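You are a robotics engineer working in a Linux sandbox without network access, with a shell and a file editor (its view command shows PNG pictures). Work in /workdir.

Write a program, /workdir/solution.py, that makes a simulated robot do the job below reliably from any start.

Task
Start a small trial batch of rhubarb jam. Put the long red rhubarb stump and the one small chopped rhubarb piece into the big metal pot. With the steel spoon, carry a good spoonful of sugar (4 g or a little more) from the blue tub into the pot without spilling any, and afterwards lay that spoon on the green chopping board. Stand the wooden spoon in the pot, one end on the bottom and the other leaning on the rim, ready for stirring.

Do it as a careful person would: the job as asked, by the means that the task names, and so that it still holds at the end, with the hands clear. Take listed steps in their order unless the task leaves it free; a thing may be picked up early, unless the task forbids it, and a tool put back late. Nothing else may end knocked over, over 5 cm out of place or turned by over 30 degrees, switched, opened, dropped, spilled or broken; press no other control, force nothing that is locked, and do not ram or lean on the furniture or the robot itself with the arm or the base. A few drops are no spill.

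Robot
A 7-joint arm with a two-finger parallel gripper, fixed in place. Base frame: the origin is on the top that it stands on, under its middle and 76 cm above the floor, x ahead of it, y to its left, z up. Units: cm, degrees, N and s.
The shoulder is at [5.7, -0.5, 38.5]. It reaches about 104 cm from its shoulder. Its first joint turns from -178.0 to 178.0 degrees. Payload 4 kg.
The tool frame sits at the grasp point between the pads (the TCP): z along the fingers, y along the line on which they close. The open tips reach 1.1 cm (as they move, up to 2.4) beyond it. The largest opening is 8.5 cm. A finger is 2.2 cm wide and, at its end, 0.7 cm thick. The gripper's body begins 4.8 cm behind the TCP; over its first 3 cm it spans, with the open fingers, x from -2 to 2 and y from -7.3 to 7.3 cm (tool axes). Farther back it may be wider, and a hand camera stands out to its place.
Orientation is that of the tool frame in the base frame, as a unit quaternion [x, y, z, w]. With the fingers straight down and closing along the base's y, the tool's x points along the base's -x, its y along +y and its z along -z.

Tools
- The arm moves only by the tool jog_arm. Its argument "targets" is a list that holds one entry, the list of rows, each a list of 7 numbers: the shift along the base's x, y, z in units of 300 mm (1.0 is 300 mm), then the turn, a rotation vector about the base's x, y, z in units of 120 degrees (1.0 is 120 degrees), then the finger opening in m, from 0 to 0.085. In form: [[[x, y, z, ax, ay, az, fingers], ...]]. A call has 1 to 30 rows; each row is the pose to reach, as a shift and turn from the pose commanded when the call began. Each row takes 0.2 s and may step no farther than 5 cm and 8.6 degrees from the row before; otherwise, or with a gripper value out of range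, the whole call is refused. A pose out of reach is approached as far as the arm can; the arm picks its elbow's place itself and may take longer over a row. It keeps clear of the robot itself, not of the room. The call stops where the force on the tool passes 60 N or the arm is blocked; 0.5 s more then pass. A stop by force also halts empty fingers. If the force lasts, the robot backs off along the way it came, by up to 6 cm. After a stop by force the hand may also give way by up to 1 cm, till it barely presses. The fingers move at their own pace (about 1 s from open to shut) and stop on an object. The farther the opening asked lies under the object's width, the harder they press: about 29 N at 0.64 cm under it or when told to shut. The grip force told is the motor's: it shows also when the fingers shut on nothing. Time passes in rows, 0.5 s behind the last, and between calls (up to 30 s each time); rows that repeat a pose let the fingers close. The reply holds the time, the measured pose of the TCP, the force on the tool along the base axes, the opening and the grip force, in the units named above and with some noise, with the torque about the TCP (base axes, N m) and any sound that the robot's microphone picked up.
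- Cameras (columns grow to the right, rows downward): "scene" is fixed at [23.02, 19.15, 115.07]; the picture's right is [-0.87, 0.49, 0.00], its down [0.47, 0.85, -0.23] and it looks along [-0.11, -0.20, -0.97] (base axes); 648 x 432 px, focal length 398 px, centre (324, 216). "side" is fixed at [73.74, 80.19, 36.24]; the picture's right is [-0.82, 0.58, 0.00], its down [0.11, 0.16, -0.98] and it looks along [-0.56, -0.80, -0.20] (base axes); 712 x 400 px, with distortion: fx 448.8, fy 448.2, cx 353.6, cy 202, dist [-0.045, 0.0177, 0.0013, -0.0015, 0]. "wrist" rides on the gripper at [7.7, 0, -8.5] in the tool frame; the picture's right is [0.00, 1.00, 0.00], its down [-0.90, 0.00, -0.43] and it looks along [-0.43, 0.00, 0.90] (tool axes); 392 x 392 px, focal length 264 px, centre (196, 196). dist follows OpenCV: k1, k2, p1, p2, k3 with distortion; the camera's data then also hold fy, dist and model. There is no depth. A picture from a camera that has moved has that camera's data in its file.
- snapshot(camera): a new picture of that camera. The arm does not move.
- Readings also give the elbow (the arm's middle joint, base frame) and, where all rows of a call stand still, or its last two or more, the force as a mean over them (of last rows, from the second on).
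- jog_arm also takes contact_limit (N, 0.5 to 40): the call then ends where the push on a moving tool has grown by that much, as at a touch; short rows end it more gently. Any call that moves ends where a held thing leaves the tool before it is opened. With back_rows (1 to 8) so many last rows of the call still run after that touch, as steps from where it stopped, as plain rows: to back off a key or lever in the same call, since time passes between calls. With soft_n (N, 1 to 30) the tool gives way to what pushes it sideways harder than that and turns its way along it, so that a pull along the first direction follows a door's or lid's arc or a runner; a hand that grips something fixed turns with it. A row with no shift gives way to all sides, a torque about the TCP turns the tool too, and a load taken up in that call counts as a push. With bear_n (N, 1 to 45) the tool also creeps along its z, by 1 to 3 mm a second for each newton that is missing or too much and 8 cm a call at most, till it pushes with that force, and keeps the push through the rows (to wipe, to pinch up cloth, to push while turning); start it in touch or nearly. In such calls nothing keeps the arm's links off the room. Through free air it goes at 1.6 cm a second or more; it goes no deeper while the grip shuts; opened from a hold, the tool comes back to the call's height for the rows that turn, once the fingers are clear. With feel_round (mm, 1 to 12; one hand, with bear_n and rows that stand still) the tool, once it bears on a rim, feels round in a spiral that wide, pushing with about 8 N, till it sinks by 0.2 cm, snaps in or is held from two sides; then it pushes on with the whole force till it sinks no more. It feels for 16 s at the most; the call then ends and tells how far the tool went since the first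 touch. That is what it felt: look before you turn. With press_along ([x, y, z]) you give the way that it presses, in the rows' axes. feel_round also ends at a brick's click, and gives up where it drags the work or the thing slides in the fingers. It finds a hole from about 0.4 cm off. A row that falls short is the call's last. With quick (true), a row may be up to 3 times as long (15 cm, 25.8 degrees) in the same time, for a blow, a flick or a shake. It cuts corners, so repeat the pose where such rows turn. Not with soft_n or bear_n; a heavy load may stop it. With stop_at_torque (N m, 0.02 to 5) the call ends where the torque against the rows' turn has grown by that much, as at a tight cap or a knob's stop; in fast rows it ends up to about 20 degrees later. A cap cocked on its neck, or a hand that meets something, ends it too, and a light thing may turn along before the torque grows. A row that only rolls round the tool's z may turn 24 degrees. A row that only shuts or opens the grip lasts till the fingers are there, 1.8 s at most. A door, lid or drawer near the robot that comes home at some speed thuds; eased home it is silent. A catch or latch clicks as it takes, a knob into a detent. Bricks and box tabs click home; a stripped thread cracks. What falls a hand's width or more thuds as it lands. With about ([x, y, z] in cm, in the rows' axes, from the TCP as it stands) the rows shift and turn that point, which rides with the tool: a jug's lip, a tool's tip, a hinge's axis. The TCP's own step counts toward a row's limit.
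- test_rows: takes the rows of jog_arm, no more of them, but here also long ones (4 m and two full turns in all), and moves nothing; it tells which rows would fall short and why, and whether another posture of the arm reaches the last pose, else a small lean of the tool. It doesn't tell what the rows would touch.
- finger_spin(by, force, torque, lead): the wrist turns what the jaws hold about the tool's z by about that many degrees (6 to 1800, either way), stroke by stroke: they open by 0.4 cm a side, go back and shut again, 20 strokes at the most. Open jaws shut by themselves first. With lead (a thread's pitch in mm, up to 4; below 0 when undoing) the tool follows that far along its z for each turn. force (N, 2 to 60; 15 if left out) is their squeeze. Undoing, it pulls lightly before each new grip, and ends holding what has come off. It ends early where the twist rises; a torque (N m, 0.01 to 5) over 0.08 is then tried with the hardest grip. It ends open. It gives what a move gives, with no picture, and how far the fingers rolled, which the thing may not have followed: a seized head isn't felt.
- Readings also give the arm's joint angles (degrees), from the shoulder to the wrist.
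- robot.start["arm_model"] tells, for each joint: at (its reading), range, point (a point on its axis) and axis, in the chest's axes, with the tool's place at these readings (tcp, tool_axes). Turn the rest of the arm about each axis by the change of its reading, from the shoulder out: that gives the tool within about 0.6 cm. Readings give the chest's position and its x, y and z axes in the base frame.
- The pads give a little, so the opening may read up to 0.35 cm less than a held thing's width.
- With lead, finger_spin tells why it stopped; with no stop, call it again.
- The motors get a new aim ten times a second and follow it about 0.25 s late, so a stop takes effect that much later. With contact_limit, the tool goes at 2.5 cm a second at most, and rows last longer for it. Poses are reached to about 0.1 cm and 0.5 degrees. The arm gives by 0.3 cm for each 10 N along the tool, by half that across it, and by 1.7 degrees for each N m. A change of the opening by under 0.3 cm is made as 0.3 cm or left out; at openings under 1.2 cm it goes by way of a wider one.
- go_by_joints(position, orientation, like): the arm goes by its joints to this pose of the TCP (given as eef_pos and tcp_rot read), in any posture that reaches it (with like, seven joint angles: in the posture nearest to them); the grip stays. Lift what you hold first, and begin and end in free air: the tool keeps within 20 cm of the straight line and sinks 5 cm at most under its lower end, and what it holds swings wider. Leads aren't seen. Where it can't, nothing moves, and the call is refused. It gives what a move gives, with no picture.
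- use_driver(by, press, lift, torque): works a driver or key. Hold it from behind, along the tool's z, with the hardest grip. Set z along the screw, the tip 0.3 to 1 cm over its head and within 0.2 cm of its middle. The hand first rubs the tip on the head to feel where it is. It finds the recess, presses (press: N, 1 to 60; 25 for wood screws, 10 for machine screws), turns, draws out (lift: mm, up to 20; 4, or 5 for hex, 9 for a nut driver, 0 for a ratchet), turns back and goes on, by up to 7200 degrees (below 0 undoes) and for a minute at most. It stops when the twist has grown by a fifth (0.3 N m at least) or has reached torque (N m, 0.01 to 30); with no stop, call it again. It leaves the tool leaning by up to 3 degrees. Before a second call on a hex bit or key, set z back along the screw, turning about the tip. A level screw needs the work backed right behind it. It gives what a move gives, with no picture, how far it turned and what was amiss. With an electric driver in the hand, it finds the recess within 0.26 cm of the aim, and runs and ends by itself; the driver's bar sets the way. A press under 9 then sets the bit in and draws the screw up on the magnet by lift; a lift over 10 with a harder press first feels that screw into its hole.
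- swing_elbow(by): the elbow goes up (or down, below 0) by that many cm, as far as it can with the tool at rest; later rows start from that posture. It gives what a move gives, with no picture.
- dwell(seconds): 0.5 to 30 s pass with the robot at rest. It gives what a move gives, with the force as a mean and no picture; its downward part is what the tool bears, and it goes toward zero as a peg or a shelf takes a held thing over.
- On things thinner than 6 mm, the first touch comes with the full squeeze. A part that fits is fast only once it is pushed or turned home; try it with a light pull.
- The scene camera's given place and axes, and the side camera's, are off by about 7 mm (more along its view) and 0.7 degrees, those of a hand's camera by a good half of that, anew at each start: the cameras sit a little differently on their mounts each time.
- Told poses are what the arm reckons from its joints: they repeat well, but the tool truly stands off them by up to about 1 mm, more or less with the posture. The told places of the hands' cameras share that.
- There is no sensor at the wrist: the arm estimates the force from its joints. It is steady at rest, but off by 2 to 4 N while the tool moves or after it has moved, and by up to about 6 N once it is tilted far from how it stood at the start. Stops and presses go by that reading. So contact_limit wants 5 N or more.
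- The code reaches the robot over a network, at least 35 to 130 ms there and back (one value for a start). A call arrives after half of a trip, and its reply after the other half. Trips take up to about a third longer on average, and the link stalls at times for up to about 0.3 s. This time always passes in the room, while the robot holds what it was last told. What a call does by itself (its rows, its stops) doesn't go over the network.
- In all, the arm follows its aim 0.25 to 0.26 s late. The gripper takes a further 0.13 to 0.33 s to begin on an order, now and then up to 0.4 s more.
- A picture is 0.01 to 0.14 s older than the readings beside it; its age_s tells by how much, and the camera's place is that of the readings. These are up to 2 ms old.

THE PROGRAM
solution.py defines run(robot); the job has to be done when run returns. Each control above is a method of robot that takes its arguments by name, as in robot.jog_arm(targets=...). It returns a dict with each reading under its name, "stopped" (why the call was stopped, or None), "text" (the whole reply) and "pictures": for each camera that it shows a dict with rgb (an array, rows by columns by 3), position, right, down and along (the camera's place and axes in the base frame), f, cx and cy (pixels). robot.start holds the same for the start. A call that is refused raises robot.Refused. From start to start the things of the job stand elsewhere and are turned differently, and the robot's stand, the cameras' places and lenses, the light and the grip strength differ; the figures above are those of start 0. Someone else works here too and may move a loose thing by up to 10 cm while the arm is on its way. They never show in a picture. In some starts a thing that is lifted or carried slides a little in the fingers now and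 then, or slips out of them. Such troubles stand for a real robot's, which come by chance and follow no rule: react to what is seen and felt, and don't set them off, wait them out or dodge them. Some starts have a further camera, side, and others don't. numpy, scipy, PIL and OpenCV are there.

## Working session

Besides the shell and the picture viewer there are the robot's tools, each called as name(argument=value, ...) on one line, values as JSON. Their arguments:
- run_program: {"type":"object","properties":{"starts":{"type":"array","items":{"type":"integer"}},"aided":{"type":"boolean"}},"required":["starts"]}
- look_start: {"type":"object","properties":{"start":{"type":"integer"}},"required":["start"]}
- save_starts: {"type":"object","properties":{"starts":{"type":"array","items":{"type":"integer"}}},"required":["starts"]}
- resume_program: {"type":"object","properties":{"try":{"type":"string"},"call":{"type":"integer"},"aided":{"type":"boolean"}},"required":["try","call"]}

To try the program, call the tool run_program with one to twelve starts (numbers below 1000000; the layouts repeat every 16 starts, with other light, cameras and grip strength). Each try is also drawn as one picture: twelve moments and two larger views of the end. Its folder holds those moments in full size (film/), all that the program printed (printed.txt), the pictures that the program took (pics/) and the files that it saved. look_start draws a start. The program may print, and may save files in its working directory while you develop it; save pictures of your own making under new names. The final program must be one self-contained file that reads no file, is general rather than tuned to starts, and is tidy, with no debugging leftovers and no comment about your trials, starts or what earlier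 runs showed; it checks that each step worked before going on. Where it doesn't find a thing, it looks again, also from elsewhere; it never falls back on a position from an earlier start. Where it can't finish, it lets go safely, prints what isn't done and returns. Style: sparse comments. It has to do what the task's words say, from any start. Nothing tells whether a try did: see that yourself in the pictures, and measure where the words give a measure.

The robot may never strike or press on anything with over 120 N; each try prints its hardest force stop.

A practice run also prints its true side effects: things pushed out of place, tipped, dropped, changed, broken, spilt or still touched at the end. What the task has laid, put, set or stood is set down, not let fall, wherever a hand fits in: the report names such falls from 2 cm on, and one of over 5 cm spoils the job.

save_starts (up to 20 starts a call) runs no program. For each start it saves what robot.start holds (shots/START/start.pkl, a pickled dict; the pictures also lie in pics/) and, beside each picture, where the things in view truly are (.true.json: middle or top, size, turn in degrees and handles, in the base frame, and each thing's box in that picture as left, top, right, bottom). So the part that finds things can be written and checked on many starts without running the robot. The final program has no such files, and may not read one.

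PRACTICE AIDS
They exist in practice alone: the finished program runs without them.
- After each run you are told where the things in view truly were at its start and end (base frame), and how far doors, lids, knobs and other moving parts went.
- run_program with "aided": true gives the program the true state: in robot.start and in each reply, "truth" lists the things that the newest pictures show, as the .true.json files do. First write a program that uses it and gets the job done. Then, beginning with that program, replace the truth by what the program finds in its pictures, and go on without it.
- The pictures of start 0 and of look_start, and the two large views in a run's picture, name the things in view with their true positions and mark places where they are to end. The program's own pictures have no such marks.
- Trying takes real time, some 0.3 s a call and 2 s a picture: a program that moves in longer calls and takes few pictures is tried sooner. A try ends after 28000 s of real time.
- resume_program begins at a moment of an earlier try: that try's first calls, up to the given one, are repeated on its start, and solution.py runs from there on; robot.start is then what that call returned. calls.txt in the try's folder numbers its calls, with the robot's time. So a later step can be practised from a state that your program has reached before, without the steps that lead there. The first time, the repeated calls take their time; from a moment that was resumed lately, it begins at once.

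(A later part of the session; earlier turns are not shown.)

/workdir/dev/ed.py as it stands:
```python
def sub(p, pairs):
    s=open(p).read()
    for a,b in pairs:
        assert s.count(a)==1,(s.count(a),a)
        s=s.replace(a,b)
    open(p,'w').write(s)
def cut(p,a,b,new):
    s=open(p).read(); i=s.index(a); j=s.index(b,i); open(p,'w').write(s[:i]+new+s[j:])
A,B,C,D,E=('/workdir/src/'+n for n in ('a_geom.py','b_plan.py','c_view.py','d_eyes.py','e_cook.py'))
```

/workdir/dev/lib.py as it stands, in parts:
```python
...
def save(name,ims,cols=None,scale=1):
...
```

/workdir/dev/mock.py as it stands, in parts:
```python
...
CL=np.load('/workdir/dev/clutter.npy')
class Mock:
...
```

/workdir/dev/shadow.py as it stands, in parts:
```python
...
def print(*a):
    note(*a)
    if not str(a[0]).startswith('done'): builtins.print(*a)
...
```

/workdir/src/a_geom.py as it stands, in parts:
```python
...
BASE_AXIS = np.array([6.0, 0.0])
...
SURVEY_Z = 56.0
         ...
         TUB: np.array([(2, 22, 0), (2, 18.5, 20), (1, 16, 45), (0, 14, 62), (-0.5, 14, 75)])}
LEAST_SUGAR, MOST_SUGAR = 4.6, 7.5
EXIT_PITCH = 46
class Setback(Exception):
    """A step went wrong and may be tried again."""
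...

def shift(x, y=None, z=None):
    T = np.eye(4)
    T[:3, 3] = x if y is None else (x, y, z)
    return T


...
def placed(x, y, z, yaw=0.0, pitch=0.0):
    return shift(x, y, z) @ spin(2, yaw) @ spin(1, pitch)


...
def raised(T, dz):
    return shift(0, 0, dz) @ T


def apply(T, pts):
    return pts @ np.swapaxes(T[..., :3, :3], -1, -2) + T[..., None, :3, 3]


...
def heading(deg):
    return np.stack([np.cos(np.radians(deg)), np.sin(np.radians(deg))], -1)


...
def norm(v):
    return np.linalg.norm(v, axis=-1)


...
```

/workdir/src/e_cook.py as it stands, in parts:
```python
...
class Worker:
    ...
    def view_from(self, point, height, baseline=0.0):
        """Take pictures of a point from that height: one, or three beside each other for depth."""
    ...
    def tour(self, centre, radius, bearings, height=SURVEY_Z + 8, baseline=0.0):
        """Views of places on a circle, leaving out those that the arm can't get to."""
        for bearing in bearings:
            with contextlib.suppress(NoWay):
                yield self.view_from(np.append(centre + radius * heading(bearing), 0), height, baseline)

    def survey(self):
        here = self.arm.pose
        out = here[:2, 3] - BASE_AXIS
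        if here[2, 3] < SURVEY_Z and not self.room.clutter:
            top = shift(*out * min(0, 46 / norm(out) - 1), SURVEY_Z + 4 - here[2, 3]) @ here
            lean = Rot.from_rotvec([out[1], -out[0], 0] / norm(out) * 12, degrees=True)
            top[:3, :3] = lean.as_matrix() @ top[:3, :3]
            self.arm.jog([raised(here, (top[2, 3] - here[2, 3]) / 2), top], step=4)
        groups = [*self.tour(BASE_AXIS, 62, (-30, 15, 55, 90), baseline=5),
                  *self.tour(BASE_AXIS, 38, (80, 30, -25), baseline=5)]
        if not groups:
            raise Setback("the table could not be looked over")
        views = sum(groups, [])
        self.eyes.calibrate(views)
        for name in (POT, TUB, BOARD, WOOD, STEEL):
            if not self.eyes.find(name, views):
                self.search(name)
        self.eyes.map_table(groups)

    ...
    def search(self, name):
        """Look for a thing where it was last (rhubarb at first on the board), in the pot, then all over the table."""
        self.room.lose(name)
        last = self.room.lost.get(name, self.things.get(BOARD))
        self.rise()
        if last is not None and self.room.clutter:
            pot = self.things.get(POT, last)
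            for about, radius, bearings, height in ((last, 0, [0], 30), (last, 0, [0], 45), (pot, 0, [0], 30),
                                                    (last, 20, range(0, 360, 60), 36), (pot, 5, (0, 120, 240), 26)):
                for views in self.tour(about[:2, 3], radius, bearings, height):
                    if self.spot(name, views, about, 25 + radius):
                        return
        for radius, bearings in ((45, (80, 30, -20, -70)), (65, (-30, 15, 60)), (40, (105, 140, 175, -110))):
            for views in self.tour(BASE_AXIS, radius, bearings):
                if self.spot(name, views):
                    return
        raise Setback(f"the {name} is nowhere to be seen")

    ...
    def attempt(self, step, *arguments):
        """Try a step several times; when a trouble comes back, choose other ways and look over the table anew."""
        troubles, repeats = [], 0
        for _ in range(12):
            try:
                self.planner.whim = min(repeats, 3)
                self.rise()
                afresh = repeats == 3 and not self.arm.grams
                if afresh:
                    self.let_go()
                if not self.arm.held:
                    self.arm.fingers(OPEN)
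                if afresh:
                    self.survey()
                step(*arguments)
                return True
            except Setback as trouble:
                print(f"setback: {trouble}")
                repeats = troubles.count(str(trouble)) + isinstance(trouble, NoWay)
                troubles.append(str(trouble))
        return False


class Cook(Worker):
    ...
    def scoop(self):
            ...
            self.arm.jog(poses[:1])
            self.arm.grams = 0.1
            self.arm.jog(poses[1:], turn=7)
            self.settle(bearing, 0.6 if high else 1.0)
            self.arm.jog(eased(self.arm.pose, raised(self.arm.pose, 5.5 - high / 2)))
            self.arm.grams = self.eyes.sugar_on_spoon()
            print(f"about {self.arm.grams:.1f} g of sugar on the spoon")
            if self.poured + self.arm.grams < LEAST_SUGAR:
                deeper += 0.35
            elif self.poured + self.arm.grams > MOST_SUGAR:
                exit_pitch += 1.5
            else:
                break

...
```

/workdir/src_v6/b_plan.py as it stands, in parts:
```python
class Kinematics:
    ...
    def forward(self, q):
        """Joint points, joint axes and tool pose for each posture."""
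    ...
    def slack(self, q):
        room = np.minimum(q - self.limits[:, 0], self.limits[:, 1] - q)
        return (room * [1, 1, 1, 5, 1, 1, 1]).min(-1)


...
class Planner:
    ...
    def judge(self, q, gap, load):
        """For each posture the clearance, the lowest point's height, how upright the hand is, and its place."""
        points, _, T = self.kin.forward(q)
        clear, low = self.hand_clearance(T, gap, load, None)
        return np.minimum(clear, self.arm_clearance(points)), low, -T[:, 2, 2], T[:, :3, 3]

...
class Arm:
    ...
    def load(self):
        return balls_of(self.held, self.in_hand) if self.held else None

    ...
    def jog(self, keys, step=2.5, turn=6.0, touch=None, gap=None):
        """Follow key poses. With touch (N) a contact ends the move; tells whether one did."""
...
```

View /workdir/runs/054_start2007/film.png

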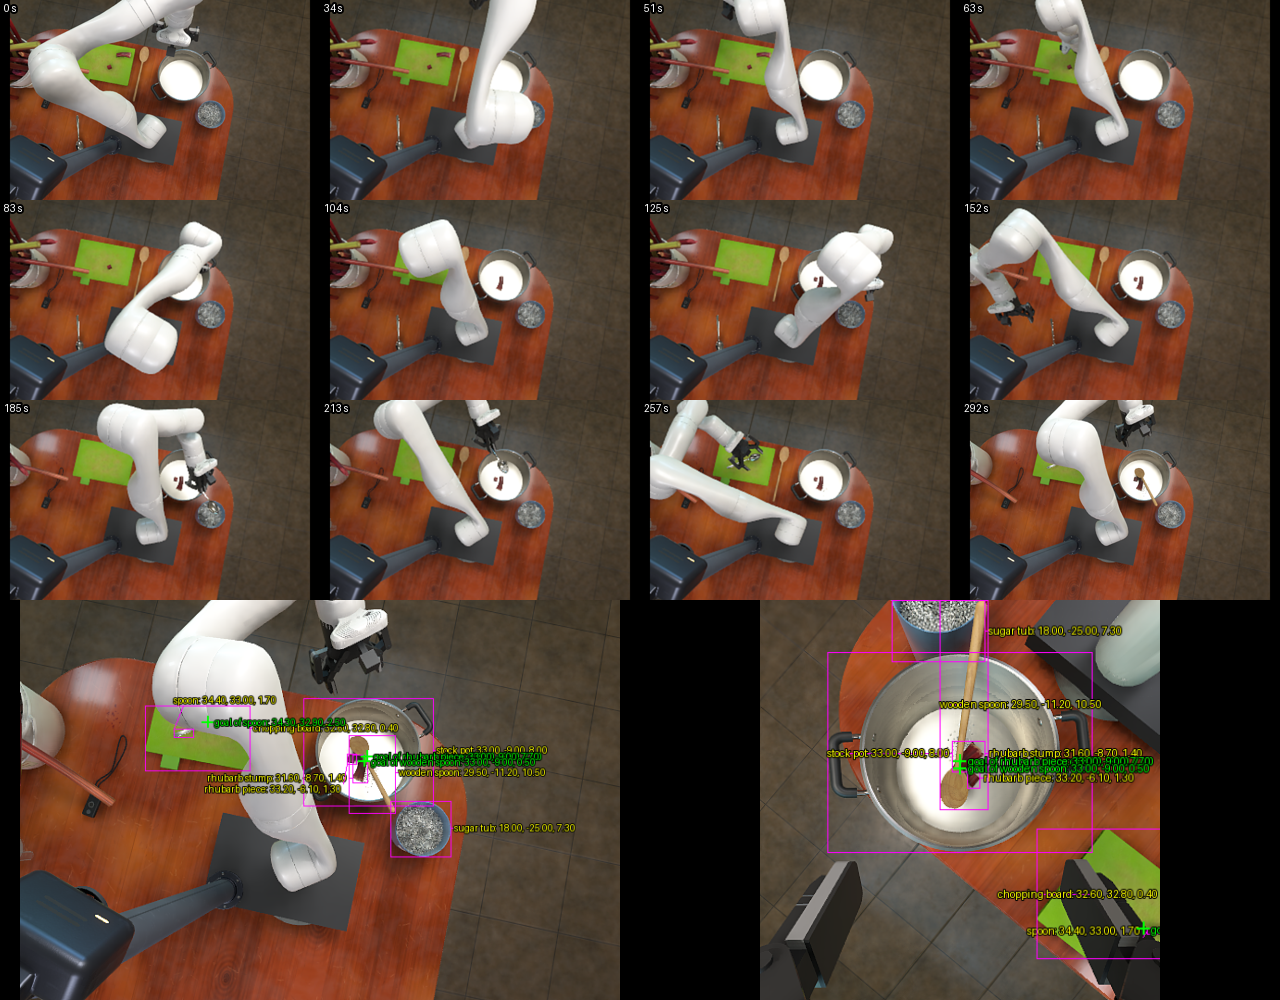

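View /workdir/runs/054_start2012/film.png

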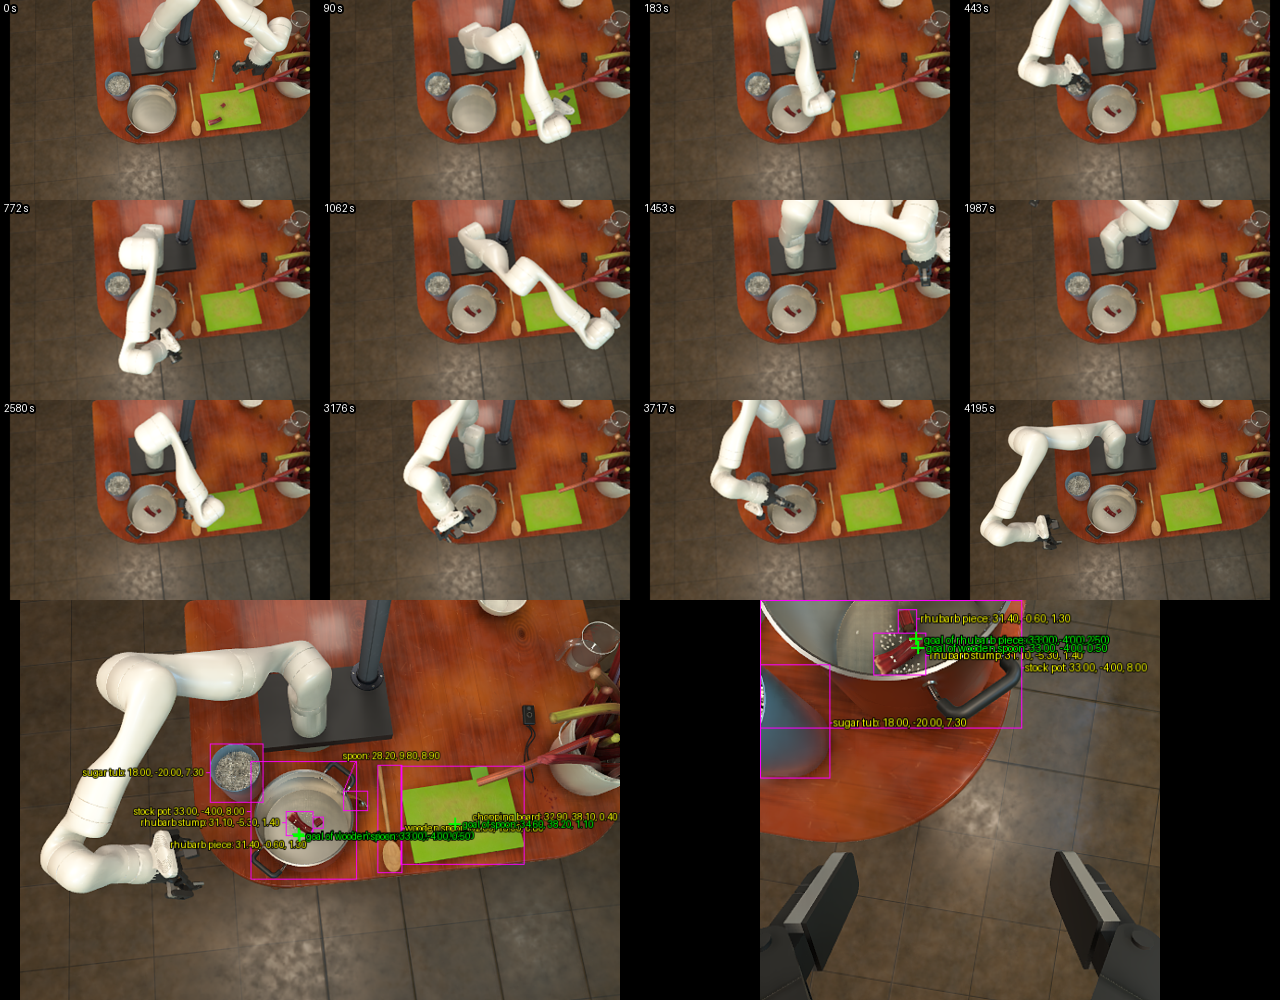

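```bash
cd /workdir; tail -42 runs/054_start2007/calls.txt | tr '\n' ';'; echo; ls runs/054_start2007/pics | grep png | tr '\n' ' '; echo; sed -n 95,190p runs/054_start2012/calls.txt | tr '\n' ';'; echo; ls runs/054_start2012/pics | grep png | head -70 | tr '\n' ' '; ls runs/054_start2007; cat runs/054_start2007/pics/$(ls runs/054_start2007/pics | grep json | tail -1)
```

```text
90 206.1 s jog_arm;91 206.7 s snapshot;92 213.1 s jog_arm;93 213.6 s snapshot;94 218.1 s jog_arm;95 222.3 s jog_arm;96 224.1 s jog_arm;97 230.7 s jog_arm;98 231.2 s snapshot;99 233.8 s go_by_joints;100 235.2 s go_by_joints;101 236.6 s go_by_joints;102 237.7 s go_by_joints;103 238.7 s go_by_joints;104 239.8 s go_by_joints;105 240.3 s snapshot;106 243.2 s jog_arm;107 245.8 s jog_arm;108 247.6 s jog_arm;109 250.0 s jog_arm;110 252.2 s jog_arm;111 252.8 s snapshot;112 256.8 s go_by_joints;113 259.1 s go_by_joints;114 259.7 s snapshot;115 261.9 s jog_arm;116 262.5 s snapshot;117 264.1 s jog_arm;118 267.1 s jog_arm;119 269.1 s jog_arm;120 270.9 s jog_arm;121 273.4 s go_by_joints;122 275.2 s go_by_joints;123 276.7 s go_by_joints;124 277.2 s snapshot;125 281.9 s jog_arm;126 283.5 s jog_arm;127 285.1 s jog_arm;128 287.6 s jog_arm;129 289.8 s jog_arm;130 291.9 s go_by_joints;131 292.4 s snapshot;
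000_scene.png 000_side.png 000_wrist.png 006_wrist.png 008_wrist.png 010_wrist.png 017_wrist.png 021_wrist.png 023_wrist.png 026_wrist.png 029_wrist.png 039_wrist.png 047_wrist.png 051_wrist.png 053_wrist.png 063_wrist.png 071_wrist.png 074_wrist.png 076_wrist.png 078_wrist.png 084_wrist.png 086_wrist.png 091_wrist.png 093_wrist.png 099_wrist.png 107_wrist.png 108_wrist.png 115_wrist.png 118_wrist.png 124_wrist.png 131_wrist.png 138_wrist.png 142_wrist.png 144_wrist.png 153_wrist.png 161_wrist.png 
95 169.8 s snapshot;96 170.8 s jog_arm;97 171.2 s snapshot;98 177.1 s go_by_joints;99 182.6 s go_by_joints;100 187.8 s go_by_joints;101 188.2 s snapshot;102 190.4 s jog_arm;103 190.9 s snapshot;104 193.5 s jog_arm;105 195.2 s jog_arm;106 196.6 s go_by_joints;107 197.0 s snapshot;108 199.3 s jog_arm;109 199.8 s snapshot;110 201.1 s jog_arm;111 203.8 s jog_arm;112 205.6 s jog_arm;113 207.4 s jog_arm;114 207.8 s snapshot;115 211.3 s jog_arm;116 213.6 s go_by_joints;117 216.0 s go_by_joints;118 218.3 s go_by_joints;119 220.6 s go_by_joints;120 221.0 s snapshot;121 221.5 s snapshot;122 223.4 s jog_arm;123 229.5 s jog_arm;124 235.5 s jog_arm;125 238.8 s jog_arm;126 241.0 s jog_arm;127 241.4 s snapshot;128 242.4 s snapshot;129 244.3 s jog_arm;130 250.5 s jog_arm;131 256.5 s jog_arm;132 259.8 s jog_arm;133 262.0 s jog_arm;134 262.4 s snapshot;135 263.4 s snapshot;136 265.2 s jog_arm;137 271.4 s jog_arm;138 277.4 s jog_arm;139 280.7 s jog_arm;140 282.9 s jog_arm;141 283.3 s snapshot;142 284.2 s snapshot;143 285.9 s jog_arm;144 292.1 s jog_arm;145 298.0 s jog_arm;146 301.4 s jog_arm;147 303.6 s jog_arm;148 304.0 s snapshot;149 309.5 s jog_arm;150 309.9 s snapshot;151 314.3 s jog_arm;152 318.5 s jog_arm;153 320.2 s jog_arm;154 326.8 s jog_arm;155 327.2 s snapshot;156 332.0 s jog_arm;157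 336.4 s jog_arm;158 338.1 s jog_arm;159 344.7 s jog_arm;160 345.1 s snapshot;161 346.1 s snapshot;162 349.2 s go_by_joints;163 351.1 s go_by_joints;164 353.7 s jog_arm;165 356.4 s go_by_joints;166 356.8 s snapshot;167 360.8 s go_by_joints;168 361.3 s snapshot;169 363.0 s jog_arm;170 363.4 s snapshot;171 364.5 s jog_arm;172 365.0 s snapshot;173 370.7 s go_by_joints;174 371.2 s snapshot;175 374.9 s go_by_joints;176 375.4 s snapshot;177 376.5 s jog_arm;178 377.0 s snapshot;179 378.8 s jog_arm;180 379.3 s snapshot;181 385.0 s go_by_joints;182 385.4 s snapshot;183 389.1 s go_by_joints;184 389.6 s snapshot;185 390.5 s jog_arm;186 390.9 s snapshot;187 391.9 s jog_arm;188 392.4 s snapshot;189 398.6 s go_by_joints;190 399.1 s snapshot;
000_scene.png 000_side.png 000_wrist.png 006_wrist.png 009_wrist.png 011_wrist.png 014_wrist.png 016_wrist.png 018_wrist.png 022_wrist.png 024_wrist.png 027_wrist.png 029_wrist.png 032_wrist.png 034_wrist.png 039_wrist.png 041_wrist.png 044_wrist.png 048_wrist.png 050_wrist.png 052_wrist.png 055_wrist.png 057_wrist.png 059_wrist.png 064_wrist.png 066_wrist.png 069_wrist.png 071_wrist.png 081_wrist.png 089_wrist.png 093_wrist.png 096_wrist.png 1006_wrist.png 1010_wrist.png 1012_wrist.png 1014_wrist.png 1017_wrist.png 1019_wrist.png 1021_wrist.png 1023_wrist.png 1025_wrist.png 1027_wrist.png 1030_wrist.png 1032_wrist.png 1034_wrist.png 1038_wrist.png 1040_wrist.png 1042_wrist.png 1044_wrist.png 1046_wrist.png 1048_wrist.png 1050_wrist.png 1052_wrist.png 1054_wrist.png 1057_wrist.png 1059_wrist.png 105_wrist.png 1061_wrist.png 1064_wrist.png 1067_wrist.png 1071_wrist.png 1073_wrist.png 1075_wrist.png 1077_wrist.png 1080_wrist.png 1082_wrist.png 1084_wrist.png 1086_wrist.png 1089_wrist.png 1091_wrist.png calls.txt
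film
film.png
pics
printed.txt
solution.py
{"position": [38.49, -4.55, 49.01], "right": [-0.6416, 0.767, 0.0029], "down": [0.7667, 0.6414, -0.025], "along": [-0.021, -0.0138, -0.9997], "f": 264.0, "cx": 196.0, "cy": 196.0, "age_s": 0.025}
```

```bash
cd /workdir && head -40 runs/054_start2007/calls.txt | tr '\n' ';'; echo; sed -n 41,90p runs/054_start2007/calls.txt | tr '\n' ';'; echo; python3 - <<'EOF'
import json,glob,re,numpy as np
from PIL import Image
fs=sorted(glob.glob('/workdir/runs/054_start2007/pics/*_wrist.json'),key=lambda f:int(re.findall(r'(\d+)_wrist',f)[0]))
for f in fs[:14]:
    j=json.load(open(f)); p=np.array(j['position']); a=np.array(j['along']); print(f[-14:],p,(p-a*p[2]/a[2]).round(0))
W=Image.new('RGB',(260*6,520))
for k,f in enumerate(fs[:12]): W.paste(Image.open(f[:-4]+'png').resize((260,260)),(260*(k%6),260*(k//6)))
W.save('/workdir/pics/survey2007.png')
for d in sorted(glob.glob('/workdir/runs/054_start*')+glob.glob('/workdir/runs/041_start*')):
    fs=sorted(glob.glob(d+'/pics/*_wrist.json'),key=lambda f:int(re.findall(r'(\d+)_wrist',f)[0]))[1:26]
    n=0
    for f in fs:
        if json.load(open(f))['position'][2]>60: n+=1
        else: break
    print(d[-13:],n,end='; ')
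EOF
ls runs/054_start2007/pics/*.json | head -3; sed -n 1,30p dev/mock.py
```

```text
1 1.4 s jog_arm;2 15.1 s go_by_joints;3 20.4 s go_by_joints;4 20.9 s snapshot;5 22.3 s jog_arm;6 22.8 s snapshot;7 23.9 s jog_arm;8 24.4 s snapshot;9 33.8 s go_by_joints;10 36.2 s go_by_joints;11 38.8 s go_by_joints;12 40.3 s go_by_joints;13 40.8 s snapshot;14 45.9 s go_by_joints;15 48.9 s go_by_joints;16 49.5 s snapshot;17 50.5 s go_by_joints;18 51.1 s snapshot;19 55.7 s go_by_joints;20 56.3 s snapshot;21 58.3 s jog_arm;22 58.9 s snapshot;23 59.8 s jog_arm;24 62.6 s jog_arm;25 64.4 s jog_arm;26 66.3 s jog_arm;27 68.9 s go_by_joints;28 70.5 s go_by_joints;29 72.3 s go_by_joints;30 72.8 s snapshot;31 76.0 s jog_arm;32 77.9 s jog_arm;33 79.7 s jog_arm;34 83.1 s jog_arm;35 85.1 s jog_arm;36 85.7 s snapshot;37 87.9 s go_by_joints;38 90.0 s go_by_joints;39 90.5 s snapshot;40 92.5 s jog_arm;
41 93.0 s snapshot;42 94.4 s jog_arm;43 97.2 s jog_arm;44 99.2 s jog_arm;45 101.0 s jog_arm;46 103.5 s go_by_joints;47 105.4 s go_by_joints;48 107.2 s go_by_joints;49 107.7 s snapshot;50 110.8 s jog_arm;51 112.6 s jog_arm;52 114.4 s jog_arm;53 117.8 s jog_arm;54 119.8 s jog_arm;55 120.3 s snapshot;56 124.6 s go_by_joints;57 125.2 s snapshot;58 126.0 s jog_arm;59 126.5 s snapshot;60 127.3 s jog_arm;61 127.8 s snapshot;62 134.1 s go_by_joints;63 139.9 s go_by_joints;64 144.6 s go_by_joints;65 145.1 s snapshot;66 147.5 s jog_arm;67 148.0 s snapshot;68 150.6 s jog_arm;69 152.4 s jog_arm;70 153.7 s go_by_joints;71 154.3 s snapshot;72 156.5 s jog_arm;73 157.0 s snapshot;74 158.3 s jog_arm;75 161.3 s jog_arm;76 163.3 s jog_arm;77 165.1 s jog_arm;78 165.6 s snapshot;79 169.1 s jog_arm;80 174.8 s go_by_joints;81 180.0 s go_by_joints;82 182.7 s go_by_joints;83 185.3 s go_by_joints;84 185.8 s snapshot;85 186.4 s snapshot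;86 188.2 s jog_arm;87 194.5 s jog_arm;88 200.5 s jog_arm;89 203.9 s jog_arm;90 206.1 s jog_arm;
000_wrist.json [29.84 -1.67 54.85] [56. -2.  0.]
006_wrist.json [ 37.17 -12.3   74.34] [ 29. -20.   0.]
008_wrist.json [ 40.5  -16.19  74.24] [ 32. -23.   0.]
010_wrist.json [ 44.04 -12.91  73.73] [ 36. -20.   0.]
017_wrist.json [16.15 31.26 75.01] [16. 33.  0.]
021_wrist.json [40.78 30.42 41.06] [40. 31.  0.]
023_wrist.json [40.78 30.42 41.07] [40. 31.  0.]
026_wrist.json [38.56 30.85 30.13] [42. 17.  0.]
029_wrist.json [38.32 30.72 16.58] [40. 23.  0.]
039_wrist.json [38.91 -8.95 41.48] [19. -9.  0.]
047_wrist.json [39.06 -8.78 41.39] [19. -9.  0.]
051_wrist.json [38.32 33.65 30.1 ] [27. 25.  0.]
053_wrist.json [38.43 33.71 16.65] [32. 29.  0.]
063_wrist.json [ 33.05 -13.66  41.46] [33.  6.  0.]
041_start1201 21; 041_start1202 21; 041_start1203 21; 041_start1204 21; 041_start1205 21; 041_start1206 21; 041_start1207 21; 041_start1208 21; 041_start1209 21; 041_start1210 21; 041_start1211 21; 041_start1212 21; 054_start1213 21; 054_start1214 21; 054_start1215 21; 054_start1216 21; 054_start2001 21; 054_start2002 21; 054_start2003 21; 054_start2004 21; 054_start2005 21; 054_start2007 4; 054_start2010 21; 054_start2012 21; runs/054_start2007/pics/000_scene.json
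runs/054_start2007/pics/000_side.json
runs/054_start2007/pics/000_wrist.json
exec(open('/workdir/dev/lib.py').read())
CL=np.load('/workdir/dev/clutter.npy')
class Mock:
    class Refused(Exception): pass
    def __init__(s,n,jitter=None):
        s.start=pickle.load(open(f'/workdir/shots/{n}/start.pkl','rb'))
        tr=sum([json.load(open(f))['things'] for f in glob.glob(f'/workdir/shots/{n}/pics/*.true.json')],[])
        s.world={k:true_pose(k,tr) for k in TRUE}
        M=s.world[POT]@np.linalg.inv(placed(33,-4,0,-45))
        s.clutter=apply(M,CL)
        s.kin=Kinematics(s.start); s.q=np.array(s.start['joint angles'],float); s.gap=8.53; s.held=None; s.t=0; s.calls=0
        s.room=Room(); s.clutter=s.clutter[s.room.to_stand(s.clutter)>0]; s.room.clutter=cKDTree(s.clutter); s.room.things=s.world; s.pl=Planner(s.kin,s.room); s.worst=(99,0); s.slack=(99,)
        if jitter: jitter(s)
    @property
    def T(s): return s.kin.forward(s.q)[2][0]
    def check(s,T):
        if s.held: s.world[s.held]=T@s.rel
        keep={k:v for k,v in s.world.items() if k in (POT,TUB)}; s.room.things=keep
        body=hand_balls(s.gap)[0]; p=apply(T,body[:,:3])
        c=min((s.room.to_all(p,None)-body[:,3]).min(), s.pl.arm_clearance(s.kin.forward(s.q)[0])[0])
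        s.worst=min(s.worst,(round(float(c),1),s.calls)); s.slack=min(s.slack,(round(float(s.kin.slack(s.q))),s.calls,s.q.round().tolist()))
    def reply(s):
        T=s.T; s.calls+=1
        return {'eef_pos':T[:3,3],'tcp_rot':Rot.from_matrix(T[:3,:3]).as_quat(),'joint angles':s.q.copy(),'finger_gap':s.gap,'stopped':None}
    def jog_arm(s,targets,**kw):
        rows=np.array(targets[0]); T0=s.T; assert len(rows)<=30; prev=T0
        for r in rows:
            G=shift(T0[:3,3]+r[:3]*30); G[:3,:3]=Rot.from_rotvec(r[3:6]*120,degrees=True).as_matrix()@T0[:3,:3]
            assert norm(G[:3,3]-prev[:3,3])<5 and np.degrees(Rot.from_matrix(G[:3,:3]@prev[:3,:3].T).magnitude())<8.6; prev=G
            s.q=s.kin.solve(s.q[None],G[None],4)[0][0]; s.check(s.T); s.t+=.2
```

View /workdir/pics/survey2007.png

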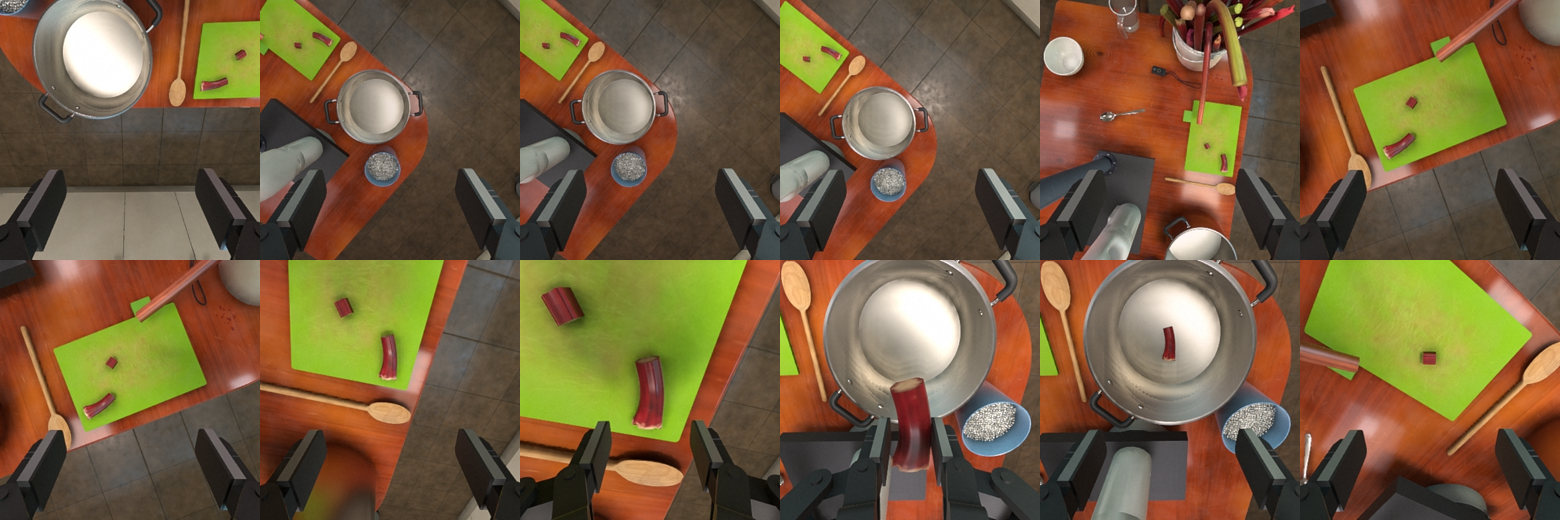

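save_starts(starts=[2007,1213])

```text
shots/2007: start.pkl, pics/000_scene.true.json, pics/000_wrist.true.json, pics/000_side.true.json
shots/1213: start.pkl, pics/000_scene.true.json, pics/000_wrist.true.json, pics/000_side.true.json
```

```bash
cd /workdir && cat > dev/sv.py <<'EOF'
exec(open('/workdir/dev/mock.py').read().rsplit("if __name__",1)[0])
np.set_printoptions(precision=1,suppress=True,linewidth=200)
for n in (2007,1213):
    st=pickle.load(open(f'/workdir/shots/{n}/start.pkl','rb'))
    r=Mock(n%16); r.start=st; r.kin=Kinematics(st); r.q=np.array(st['joint angles'],float)
    c=Cook(r); print(n,st['eef_pos'],r.q,'limits',r.kin.limits[:,1],'slack',r.kin.slack(r.q))
    print(' judge',[np.round(x,2) for x in c.planner.judge(r.q[None],8.5,None)], 'elbow', r.kin.forward(r.q)[0][0,3])
    here=c.arm.pose; out=here[:2,3]-BASE_AXIS
    top = shift(*out * min(0, 46 / norm(out) - 1), SURVEY_Z + 4 - here[2, 3]) @ here
    lean = Rot.from_rotvec([out[1], -out[0], 0] / norm(out) * 12, degrees=True)
    top[:3, :3] = lean.as_matrix() @ top[:3, :3]
    c.arm.jog([raised(here, (top[2, 3] - here[2, 3]) / 2), top], step=4)
    print(' after',r.q,[np.round(x,2) for x in c.planner.judge(r.q[None],8.5,None)],'slack',r.kin.slack(r.q),'elbow', r.kin.forward(r.q)[0][0,3])
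    route=c.planner.route
    def loud(a,b,*k):
        x=route(a,b,*k); print('   route',b,None if x is None else len(x)); return x
    c.planner.route=loud
    for rad,bs in ((62,(-30,15)),):
        for b in bs:
            try: c.view_from(np.append(BASE_AXIS+rad*heading(b),0),SURVEY_Z+8,5); print('  ok',rad,b)
            except NoWay: print('  noway',rad,b)
EOF
OMP_NUM_THREADS=1 timeout 100 python3 dev/sv.py; head -8 runs/054_start1213/calls.txt; sed -n 31,60p dev/mock.py
```

```text
2007 [37.57, -1.62, 46.39] [-116.2  -29.8  -72.    94.   -28.3   95.4 -136.2] limits [175. 126. 175. 145. 175. 117. 175.] slack 21.599999999999994
 judge [array([2.9]), array([44.]), array([1.]), array([[37.5, -1.6, 46.4]])] elbow [14.6 19.7 74.7]
 after [-104.2  -23.8  -55.3   76.6  -29.3  106.3 -141.3] [array([-2.5]), array([57.4]), array([1.]), array([[37.5, -1.6, 60. ]])] slack 10.687600993557353 elbow [ 9.5 17.1 76.8]
   route [-30.8   2.5   0.1  66.9  -5.   84.1  10.3] None
   route [-13.    7.1   0.1  61.7  11.9  86.8 -25. ] None
   route [-89.2  14.4 -60.2  59.6  -1.6  89.9  32. ] None
   route [-56.2  14.1 -62.7  60.3  30.7  91.3 -36.8] None
   route [-48.2   7.8   0.1  60.9 -19.8  92.4  44.1] None
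   route [-91.2  12.6 -80.5  65.3  15.2  85.1  -3.7] None
   route [ 14.4  21.2  34.9  45.    6.3  97.3 -41.6] None
   route [-19.4  23.1 -34.6  43.1  39.8 103.8 -57.4] None
  noway 62 -30
   route [  0.5   5.6   0.1  63.5 -16.8  89.5  36.6] None
   route [-48.   13.6 -68.3  62.    2.4  87.6  23.5] None
   route [19.   2.8  0.1 66.6 -0.5 83.6  1. ] None
   route [ -0.2  15.4 -54.4  57.4  33.2  93.8 -43.1] None
   route [ 35.2   9.7   0.1  58.6  15.2  89.1 -32.4] None
   route [-40.4  12.7 -79.7  65.1  19.8  85.7 -12.9] None
   route [ 51.  -22.7  14.7  90.8  15.4  75.2 -14.6] None
   route [-66.1  17.5 -49.2  59.7 -23.4 100.1  73.1] 2
  ok 62 15
1213 [17.85, 39.81, 47.99] [ 76.3  13.8   4.1  77.   -1.   89.3 107.7] limits [175. 126. 175. 145. 175. 117. 175.] slack 27.700000000000003
 judge [array([-1.4]), array([45.5]), array([1.]), array([[17.8, 39.8, 47.9]])] elbow [ 8.9  9.7 79.3]
 after [ 76.6   7.1   4.2  64.3  -0.7  96.7 107.3] [array([0.1]), array([56.6]), array([1.]), array([[17.8, 39.8, 60. ]])] slack 20.343485099218952 elbow [ 7.7  5.  80.2]
   route [-13.    7.2   0.1  61.6  11.9  86.8 -25. ] 2
  ok 62 -30
   route [  0.6   5.6   0.1  63.5 -16.8  89.4  36.4] 1
  ok 62 15
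1 1.2 s jog_arm
2 2.4 s jog_arm
3 6.5 s go_by_joints
4 10.7 s go_by_joints
5 11.2 s snapshot
6 12.2 s jog_arm
7 12.7 s snapshot
8 13.9 s jog_arm
        aim=rows[-1,6]*100; assert 0<=aim<=8.5001
        if aim>s.gap+.2: s.held=None
        if aim==0 and not s.held:
            tip=apply(s.T,np.array([[0,0,2.]]))[0]
            for k,w in ((STUMP,2.3),(PIECE,2),(STEEL,.92),(WOOD,1.1)):
                if norm(balls_of(k,s.world[k])[:,:3]-tip).min()<1.5: s.held=k; s.gap=w; s.rel=np.linalg.inv(s.T)@s.world[k]
        if not s.held: s.gap=aim
        s.t+=1; return s.reply()
    def go_by_joints(s,position,orientation,like):
        q0=s.q; s.t+=abs(like-q0).max()/20+1
        for q in np.linspace(q0,like,10): s.q=q; s.check(s.T)
        return s.reply()
RealEyes=Eyes
class Eyes(RealEyes):
    def shoot(s): return None
    def calibrate(s,v): pass
    def map_table(s,g):
        s.room.clutter=cKDTree(s.robot.clutter)
        grid=np.dstack([*np.meshgrid(*[np.arange(-90, 90, 0.6)] * 2), np.zeros((300, 300))]).reshape(-1,3); M=s.robot.world[POT]@np.linalg.inv(placed(33,-4,0,-45)); q=apply(np.linalg.inv(M),grid)
        b=apply(np.linalg.inv(s.robot.world[BOARD]),grid)
        bare=~((q[:,0]>47)|(q[:,0]<-40)|(q[:,1]<-35)|(q[:,1]>62)|(abs(b[:,:2])<BOARD_HALF+(0,1)).all(1)|(s.room.to_stand(grid+[0,0,8])<0)).reshape(300,300)
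        s.bare_map = 0.6 * (ndimage.distance_transform_edt(bare) - ndimage.distance_transform_edt(~bare))
    def find(s,name,views,near=None,reach=None): s.room.put(name,s.robot.world[name].copy()); return True
    def spoon_roll(s): return s.things[STEEL], 0
    def check_hold(s): pass
    def sugar_level(s,v): return 10.0
    def sugar_on_spoon(s): return 6 if norm(apply(s.arm.pose@s.arm.in_hand,STEEL_TIP[None])[0,:2]-s.things[TUB][:2,3])<7 else 0
if __name__=='__main__':
    for n in sys.argv[1:]:
        r=Mock(n); t=time.time(); print('== start',n,r.world[STEEL][:2,3],round(yaw_of(r.world[STEEL])))
```

```bash
cd /workdir && cp -r src src_v7 && python3 - <<'EOF'
exec(open('dev/ed.py').read())
sub(A,[('LEAST_SUGAR, MOST_SUGAR = 4.6, 7.5','LEAST_SUGAR, MOST_SUGAR = 4.6, 8.5'),
('''def shift(x, y=None, z=None):''','''class Missing(Setback):
    """A search of the whole table has not found a thing."""


def shift(x, y=None, z=None):''')])
sub(E,[('shift(*out * min(0, 46 / norm(out) - 1), SURVEY_Z','shift(*out * (47 / norm(out) - 1), SURVEY_Z'),
('''        groups = [*self.tour(BASE_AXIS, 62, (-30, 15, 55, 90), baseline=5),
                  *self.tour(BASE_AXIS, 38, (80, 30, -25), baseline=5)]
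        if not groups:
            raise Setback("the table could not be looked over")
''','''        stops, groups = [(62, -30), (62, 15), (62, 55), (62, 90), (38, 80), (38, 30), (38, -25)], []
        for radius, bearing in stops * 3:
            if (radius, bearing) in stops:
                for views in self.tour(BASE_AXIS, radius, [bearing], baseline=5):
                    groups.append(views)
                    stops.remove((radius, bearing))
        if len(stops) > (self.planner.whim > 0):
            raise Setback("part of the table could not be looked over")
'''),
('raise Setback(f"the {name} is nowhere to be seen")','raise Missing(f"the {name} is nowhere to be seen")'),
('''                troubles.append(str(trouble))
''','''                troubles.append(str(trouble))
                if repeats and isinstance(trouble, Missing):
                    break
'''),
('''                deeper += 0.35
''','''                exit_pitch, deeper = max(EXIT_PITCH, exit_pitch - 1.5), deeper + 0.35
'''),
])
EOF
cat > dev/sv2.py <<'EOF'
exec(open('/workdir/dev/mock.py').read().rsplit("if __name__",1)[0])
np.set_printoptions(precision=1,suppress=True,linewidth=200)
S=[(f.split('/')[-2],pickle.load(open(f,'rb'))) for f in ['/workdir/shots/2007/start.pkl','/workdir/shots/1213/start.pkl']+sorted(glob.glob('/workdir/shots/*/start.pkl'))]
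S+=[(f.split('/')[-2][9:],pickle.load(open(f,'rb'))['start']) for f in sorted(glob.glob('/workdir/runs/0[45][2-9]*/log.pkl'))[::-1]]
print(len(S),'clutter top',CL[:,2].max(), 'top within r<52', max(apply(placed(0,y,0),CL)[norm(apply(placed(0,y,0),CL)[:,:2]-BASE_AXIS)<55][:,2].max() for y in (0,-10)))
t0=time.time()
for n,st in S[int(sys.argv[1])::2]:
    if time.time()-t0>75: break
    r=Mock(int(n)%16); r.start=st; r.kin=Kinematics(st); r.q=np.array(st['joint angles'],float)
    c=Cook(r); fails=[]; vf=c.view_from; jog=c.arm.jog; info=[]
    def v(*a):
        try: return vf(*a)
        except NoWay: fails.append(1); raise
    def j(*a,**k):
        b=c.planner.judge(r.q[None],8.5,None)[0][0]; x=jog(*a,**k)
        if not info: info.append((round(b,1),round(c.planner.judge(r.q[None],8.5,None)[0][0],1),round(r.kin.slack(r.q))))
        return x
    c.view_from=v; c.arm.jog=j
    ok=c.attempt(c.survey); print(n,ok,len(fails),*map(float,info[0]),'w',r.worst[0],end=' | ',flush=True)
EOF
export OMP_NUM_THREADS=1 OPENBLAS_NUM_THREADS=1; (timeout 130 python3 dev/sv2.py 0 > /tmp/s0 2>&1 & timeout 130 python3 dev/sv2.py 1 > /tmp/s1 2>&1; wait); cat /tmp/s0; echo; cat /tmp/s1
```

```text
108 clutter top 48.0 top within r<52 48.0
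2007 True 0 2.9 11.9 6.0 w 2.0 | 0 True 0 16.3 16.2 14.0 w 3.6 | 10 True 0 16.8 16.1 14.0 w 3.6 | 1001 True 0 1.9 0.7 18.0 w 0.7 | 12 True 0 5.6 12.2 15.0 w 3.6 | 123463 True 0 9.5 11.6 13.0 w 3.6 | 14 True 0 10.1 11.9 18.0 w 3.6 | 16 True 0 17.2 16.6 13.0 w 3.6 | 18 True 0 2.5 1.3 18.0 w 1.3 | 2 True 0 1.6 0.1 18.0 w 0.1 | 20002 True 0 3.1 3.3 18.0 w 3.1 | 21 True 0 17.8 17.3 10.0 w 3.6 | 23 True 0 16.3 16.2 14.0 w 3.6 | 300003 True 0 14.1 13.7 16.0 w 3.6 | 5 True 0 16.1 16.1 14.0 w 3.6 | 6 True 0 19.5 18.2 5.0 w 3.6 | 77781 True 0 6.6 11.1 15.0 w 3.6 | 9 True 0 15.7 15.4 15.0 w 3.6 | 212 True 0 -0.4 -0.4 18.0 w -0.4 | 210 True 0 16.3 16.2 14.0 w 3.6 | 208 True 0 12.7 13.8 18.0 w 3.6 | 206 True 0 16.2 16.2 14.0 w 3.6 | 204 True 0 17.7 16.5 13.0 w 3.6 | 202 True 0 15.6 15.7 15.0 w 3.6 | 200 True 0 8.0 10.6 15.0 w 3.6 | 198 True 0 15.7 11.9 16.0 w 3.6 | 196 True 0 14.5 14.0 16.0 w 3.6 | 194 True 0 18.4 17.7 8.0 w 3.6 | 192 True 0 17.3 16.3 13.0 w 3.6 | 190 True 0 9.1 9.8 18.0 w 3.6 | 188 True 0 17.2 15.8 15.0 w 3.6 | 175 True 0 16.6 13.3 17.0 w 3.6 | 173 True 0 -0.4 -1.9 18.0 w -1.9 | 170 True 0 15.3 11.6 17.0 w 3.6 | 168 True 0 -2.2 -1.9 18.0 w -2.1 | 166 True 0 20.1 18.4 3.0 w 3.6 | 172 True 0 4.8 5.3 18.0 w 3.6 | 160 True 0 17.2 15.7 15.0 w 3.6 | 157 True 0 17.6 17.6 8.0 w 3.6 | 154 True 0 -0.3 -0.7 18.0 w -0.7 | 152 True 0 15.0 10.5 17.0 w 3.6 | 150 True 0 12.1 13.3 18.0 w 3.6 | 148 True 0 3.7 3.3 18.0 w 3.3 | 142 True 0 18.0 17.6 8.0 w 3.6 | 140 True 0 5.8 6.0 18.0 w 3.6 | 138 True 0 3.4 3.5 18.0 w 3.2 | 136 True 0 14.5 9.4 13.0 w 3.6 | 134 True 0 18.0 17.5 9.0 w 3.5 | 132 True 0 16.1 16.1 14.0 w 3.6 | 127 True 0 10.7 9.3 15.0 w 3.6 | 125 True 0 19.8 18.2 4.0 w 3.6 | 122 True 0 12.9 16.3 13.0 w 3.6 | 120 True 0 2.6 2.5 18.0 w 1.8 | 118 True 0 10.4 12.2 18.0 w 3.6 | 
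108 clutter top 48.0 top within r<52 48.0
1213 True 0 -1.4 -1.6 18.0 w -1.6 | 1 True 0 10.2 11.1 17.0 w 3.6 | 100 True 0 18.3 17.5 8.0 w 3.6 | 11 True 0 12.6 12.2 17.0 w 3.6 | 1213 True 0 -1.4 -1.6 18.0 w -1.6 | 13 True 0 12.5 14.2 16.0 w 3.6 | 15 True 0 14.0 13.8 16.0 w 3.6 | 17 True 0 4.4 4.5 18.0 w 3.6 | 19 True 0 8.3 4.6 18.0 w 3.6 | 20 True 0 6.9 4.0 18.0 w 3.6 | 2007 True 0 2.9 11.9 6.0 w 2.0 | 22 True 0 1.9 0.5 18.0 w 0.5 | 3 True 0 13.3 10.4 16.0 w 3.6 | 4 True 0 15.4 11.8 17.0 w 3.6 | 54324 True 0 17.6 16.4 14.0 w 3.6 | 7 True 0 9.7 12.1 17.0 w 3.6 | 8 True 0 9.7 5.5 18.0 w 3.6 | 999990 True 0 19.2 17.5 7.0 w 3.6 | 211 True 0 1.9 2.0 18.0 w -0.4 | 209 True 0 1.9 0.4 18.0 w 0.4 | 207 True 0 16.4 16.5 13.0 w 3.6 | 205 True 0 9.1 12.3 17.0 w 3.6 | 203 True 0 4.8 4.8 18.0 w 3.6 | 201 True 0 11.7 10.2 16.0 w 3.6 | 199 True 0 7.4 4.8 18.0 w 3.6 | 197 True 0 12.2 16.2 13.0 w 3.6 | 195 True 0 14.0 10.4 16.0 w 3.6 | 193 True 0 15.8 14.8 16.0 w 3.6 | 191 True 0 16.4 16.1 14.0 w 3.6 | 189 True 0 -1.5 -1.3 18.0 w -1.4 | 180 True 0 17.4 16.4 14.0 w 3.6 | 174 True 0 10.5 12.1 18.0 w 3.6 | 171 True 0 19.3 17.7 7.0 w 3.6 | 169 True 0 3.7 3.6 18.0 w 3.6 | 167 True 0 16.1 13.6 17.0 w 3.6 | 165 True 0 1.4 -0.1 18.0 w -0.1 | 164 True 0 1.9 1.7 18.0 w 1.7 | 158 True 0 4.0 4.0 18.0 w 3.6 | 156 True 0 -0.1 -0.3 18.0 w -0.3 | 153 True 0 13.8 11.6 16.0 w 3.6 | 151 True 0 18.7 17.7 7.0 w 3.6 | 149 True 0 11.7 11.4 16.0 w 3.6 | 143 True 0 10.5 12.7 17.0 w 3.6 | 141 True 0 17.5 16.4 14.0 w 3.6 | 139 True 0 7.2 10.5 15.0 w 3.6 | 137 True 0 12.9 13.4 16.0 w 3.6 | 135 True 0 10.3 11.6 15.0 w 3.6 | 133 True 0 16.2 15.7 15.0 w 3.6 | 128 True 0 16.8 13.7 18.0 w 3.6 | 126 True 0 9.9 11.5 17.0 w 3.6 | 124 True 0 13.4 12.1 17.0 w 3.5 | 121 True 0 14.7 14.6 16.0 w 3.6 | 119 True 0 16.4 16.2 14.0 w 3.6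 | 117 True 0 4.2 3.9 18.0 w 3.6 | 
```

```bash
cd /workdir && sed -i 's|shift(\*out \* (47 / norm(out) - 1)|shift(*out * (46 / norm(out) - 1)|' src/e_cook.py && diff -r src_v7 src; export OMP_NUM_THREADS=1 OPENBLAS_NUM_THREADS=1; (timeout 60 python3 dev/sv2.py 0 > /tmp/s0 2>&1 & timeout 60 python3 dev/sv2.py 1 > /tmp/s1 2>&1; wait); cat /tmp/s0 /tmp/s1 | tr '|' '\n' | awk '$2!="True" || $3>0 || $6<8 || $1==2007'; sh dev/mockall.sh | grep -vE "== start|calls" ; sh dev/build.sh; awk 'length>120' solution.py; python3 -c "import solution"; md5sum solution.py; cp solution.py dev/final_055.py
```

```text
diff -r src_v7/a_geom.py src/a_geom.py
51c51
< LEAST_SUGAR, MOST_SUGAR = 4.6, 7.5
---
> LEAST_SUGAR, MOST_SUGAR = 4.6, 8.5
60a61,64
> 
> 
> class Missing(Setback):
>     """A search of the whole table has not found a thing."""
diff -r src_v7/e_cook.py src/e_cook.py
110c110
<             top = shift(*out * min(0, 46 / norm(out) - 1), SURVEY_Z + 4 - here[2, 3]) @ here
---
>             top = shift(*out * (46 / norm(out) - 1), SURVEY_Z + 4 - here[2, 3]) @ here
114,117c114,121
<         groups = [*self.tour(BASE_AXIS, 62, (-30, 15, 55, 90), baseline=5),
<                   *self.tour(BASE_AXIS, 38, (80, 30, -25), baseline=5)]
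<         if not groups:
<             raise Setback("the table could not be looked over")
---
>         stops, groups = [(62, -30), (62, 15), (62, 55), (62, 90), (38, 80), (38, 30), (38, -25)], []
>         for radius, bearing in stops * 3:
>             if (radius, bearing) in stops:
>                 for views in self.tour(BASE_AXIS, radius, [bearing], baseline=5):
>                     groups.append(views)
>                     stops.remove((radius, bearing))
>         if len(stops) > (self.planner.whim > 0):
>             raise Setback("part of the table could not be looked over")
151c155
<         raise Setback(f"the {name} is nowhere to be seen")
---
>         raise Missing(f"the {name} is nowhere to be seen")
338a343,344
>                 if repeats and isinstance(trouble, Missing):
>                     break
461c467
<                 deeper += 0.35
---
>                 exit_pitch, deeper = max(EXIT_PITCH, exit_pitch - 1.5), deeper + 0.35
108 clutter top 48.0 top within r<52 48.0
2007 True 0 2.9 10.9 7.0 w 1.7 
 6 True 0 19.5 18.1 5.0 w 3.6 
 166 True 0 20.1 18.4 3.0 w 3.5 
 125 True 0 19.8 18.2 5.0 w 3.6 
 108 clutter top 48.0 top within r<52 48.0
 2007 True 0 2.9 10.9 7.0 w 1.7 
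 
c41acb1c972b94f9ac895ebb5edff5f9  solution.py
```

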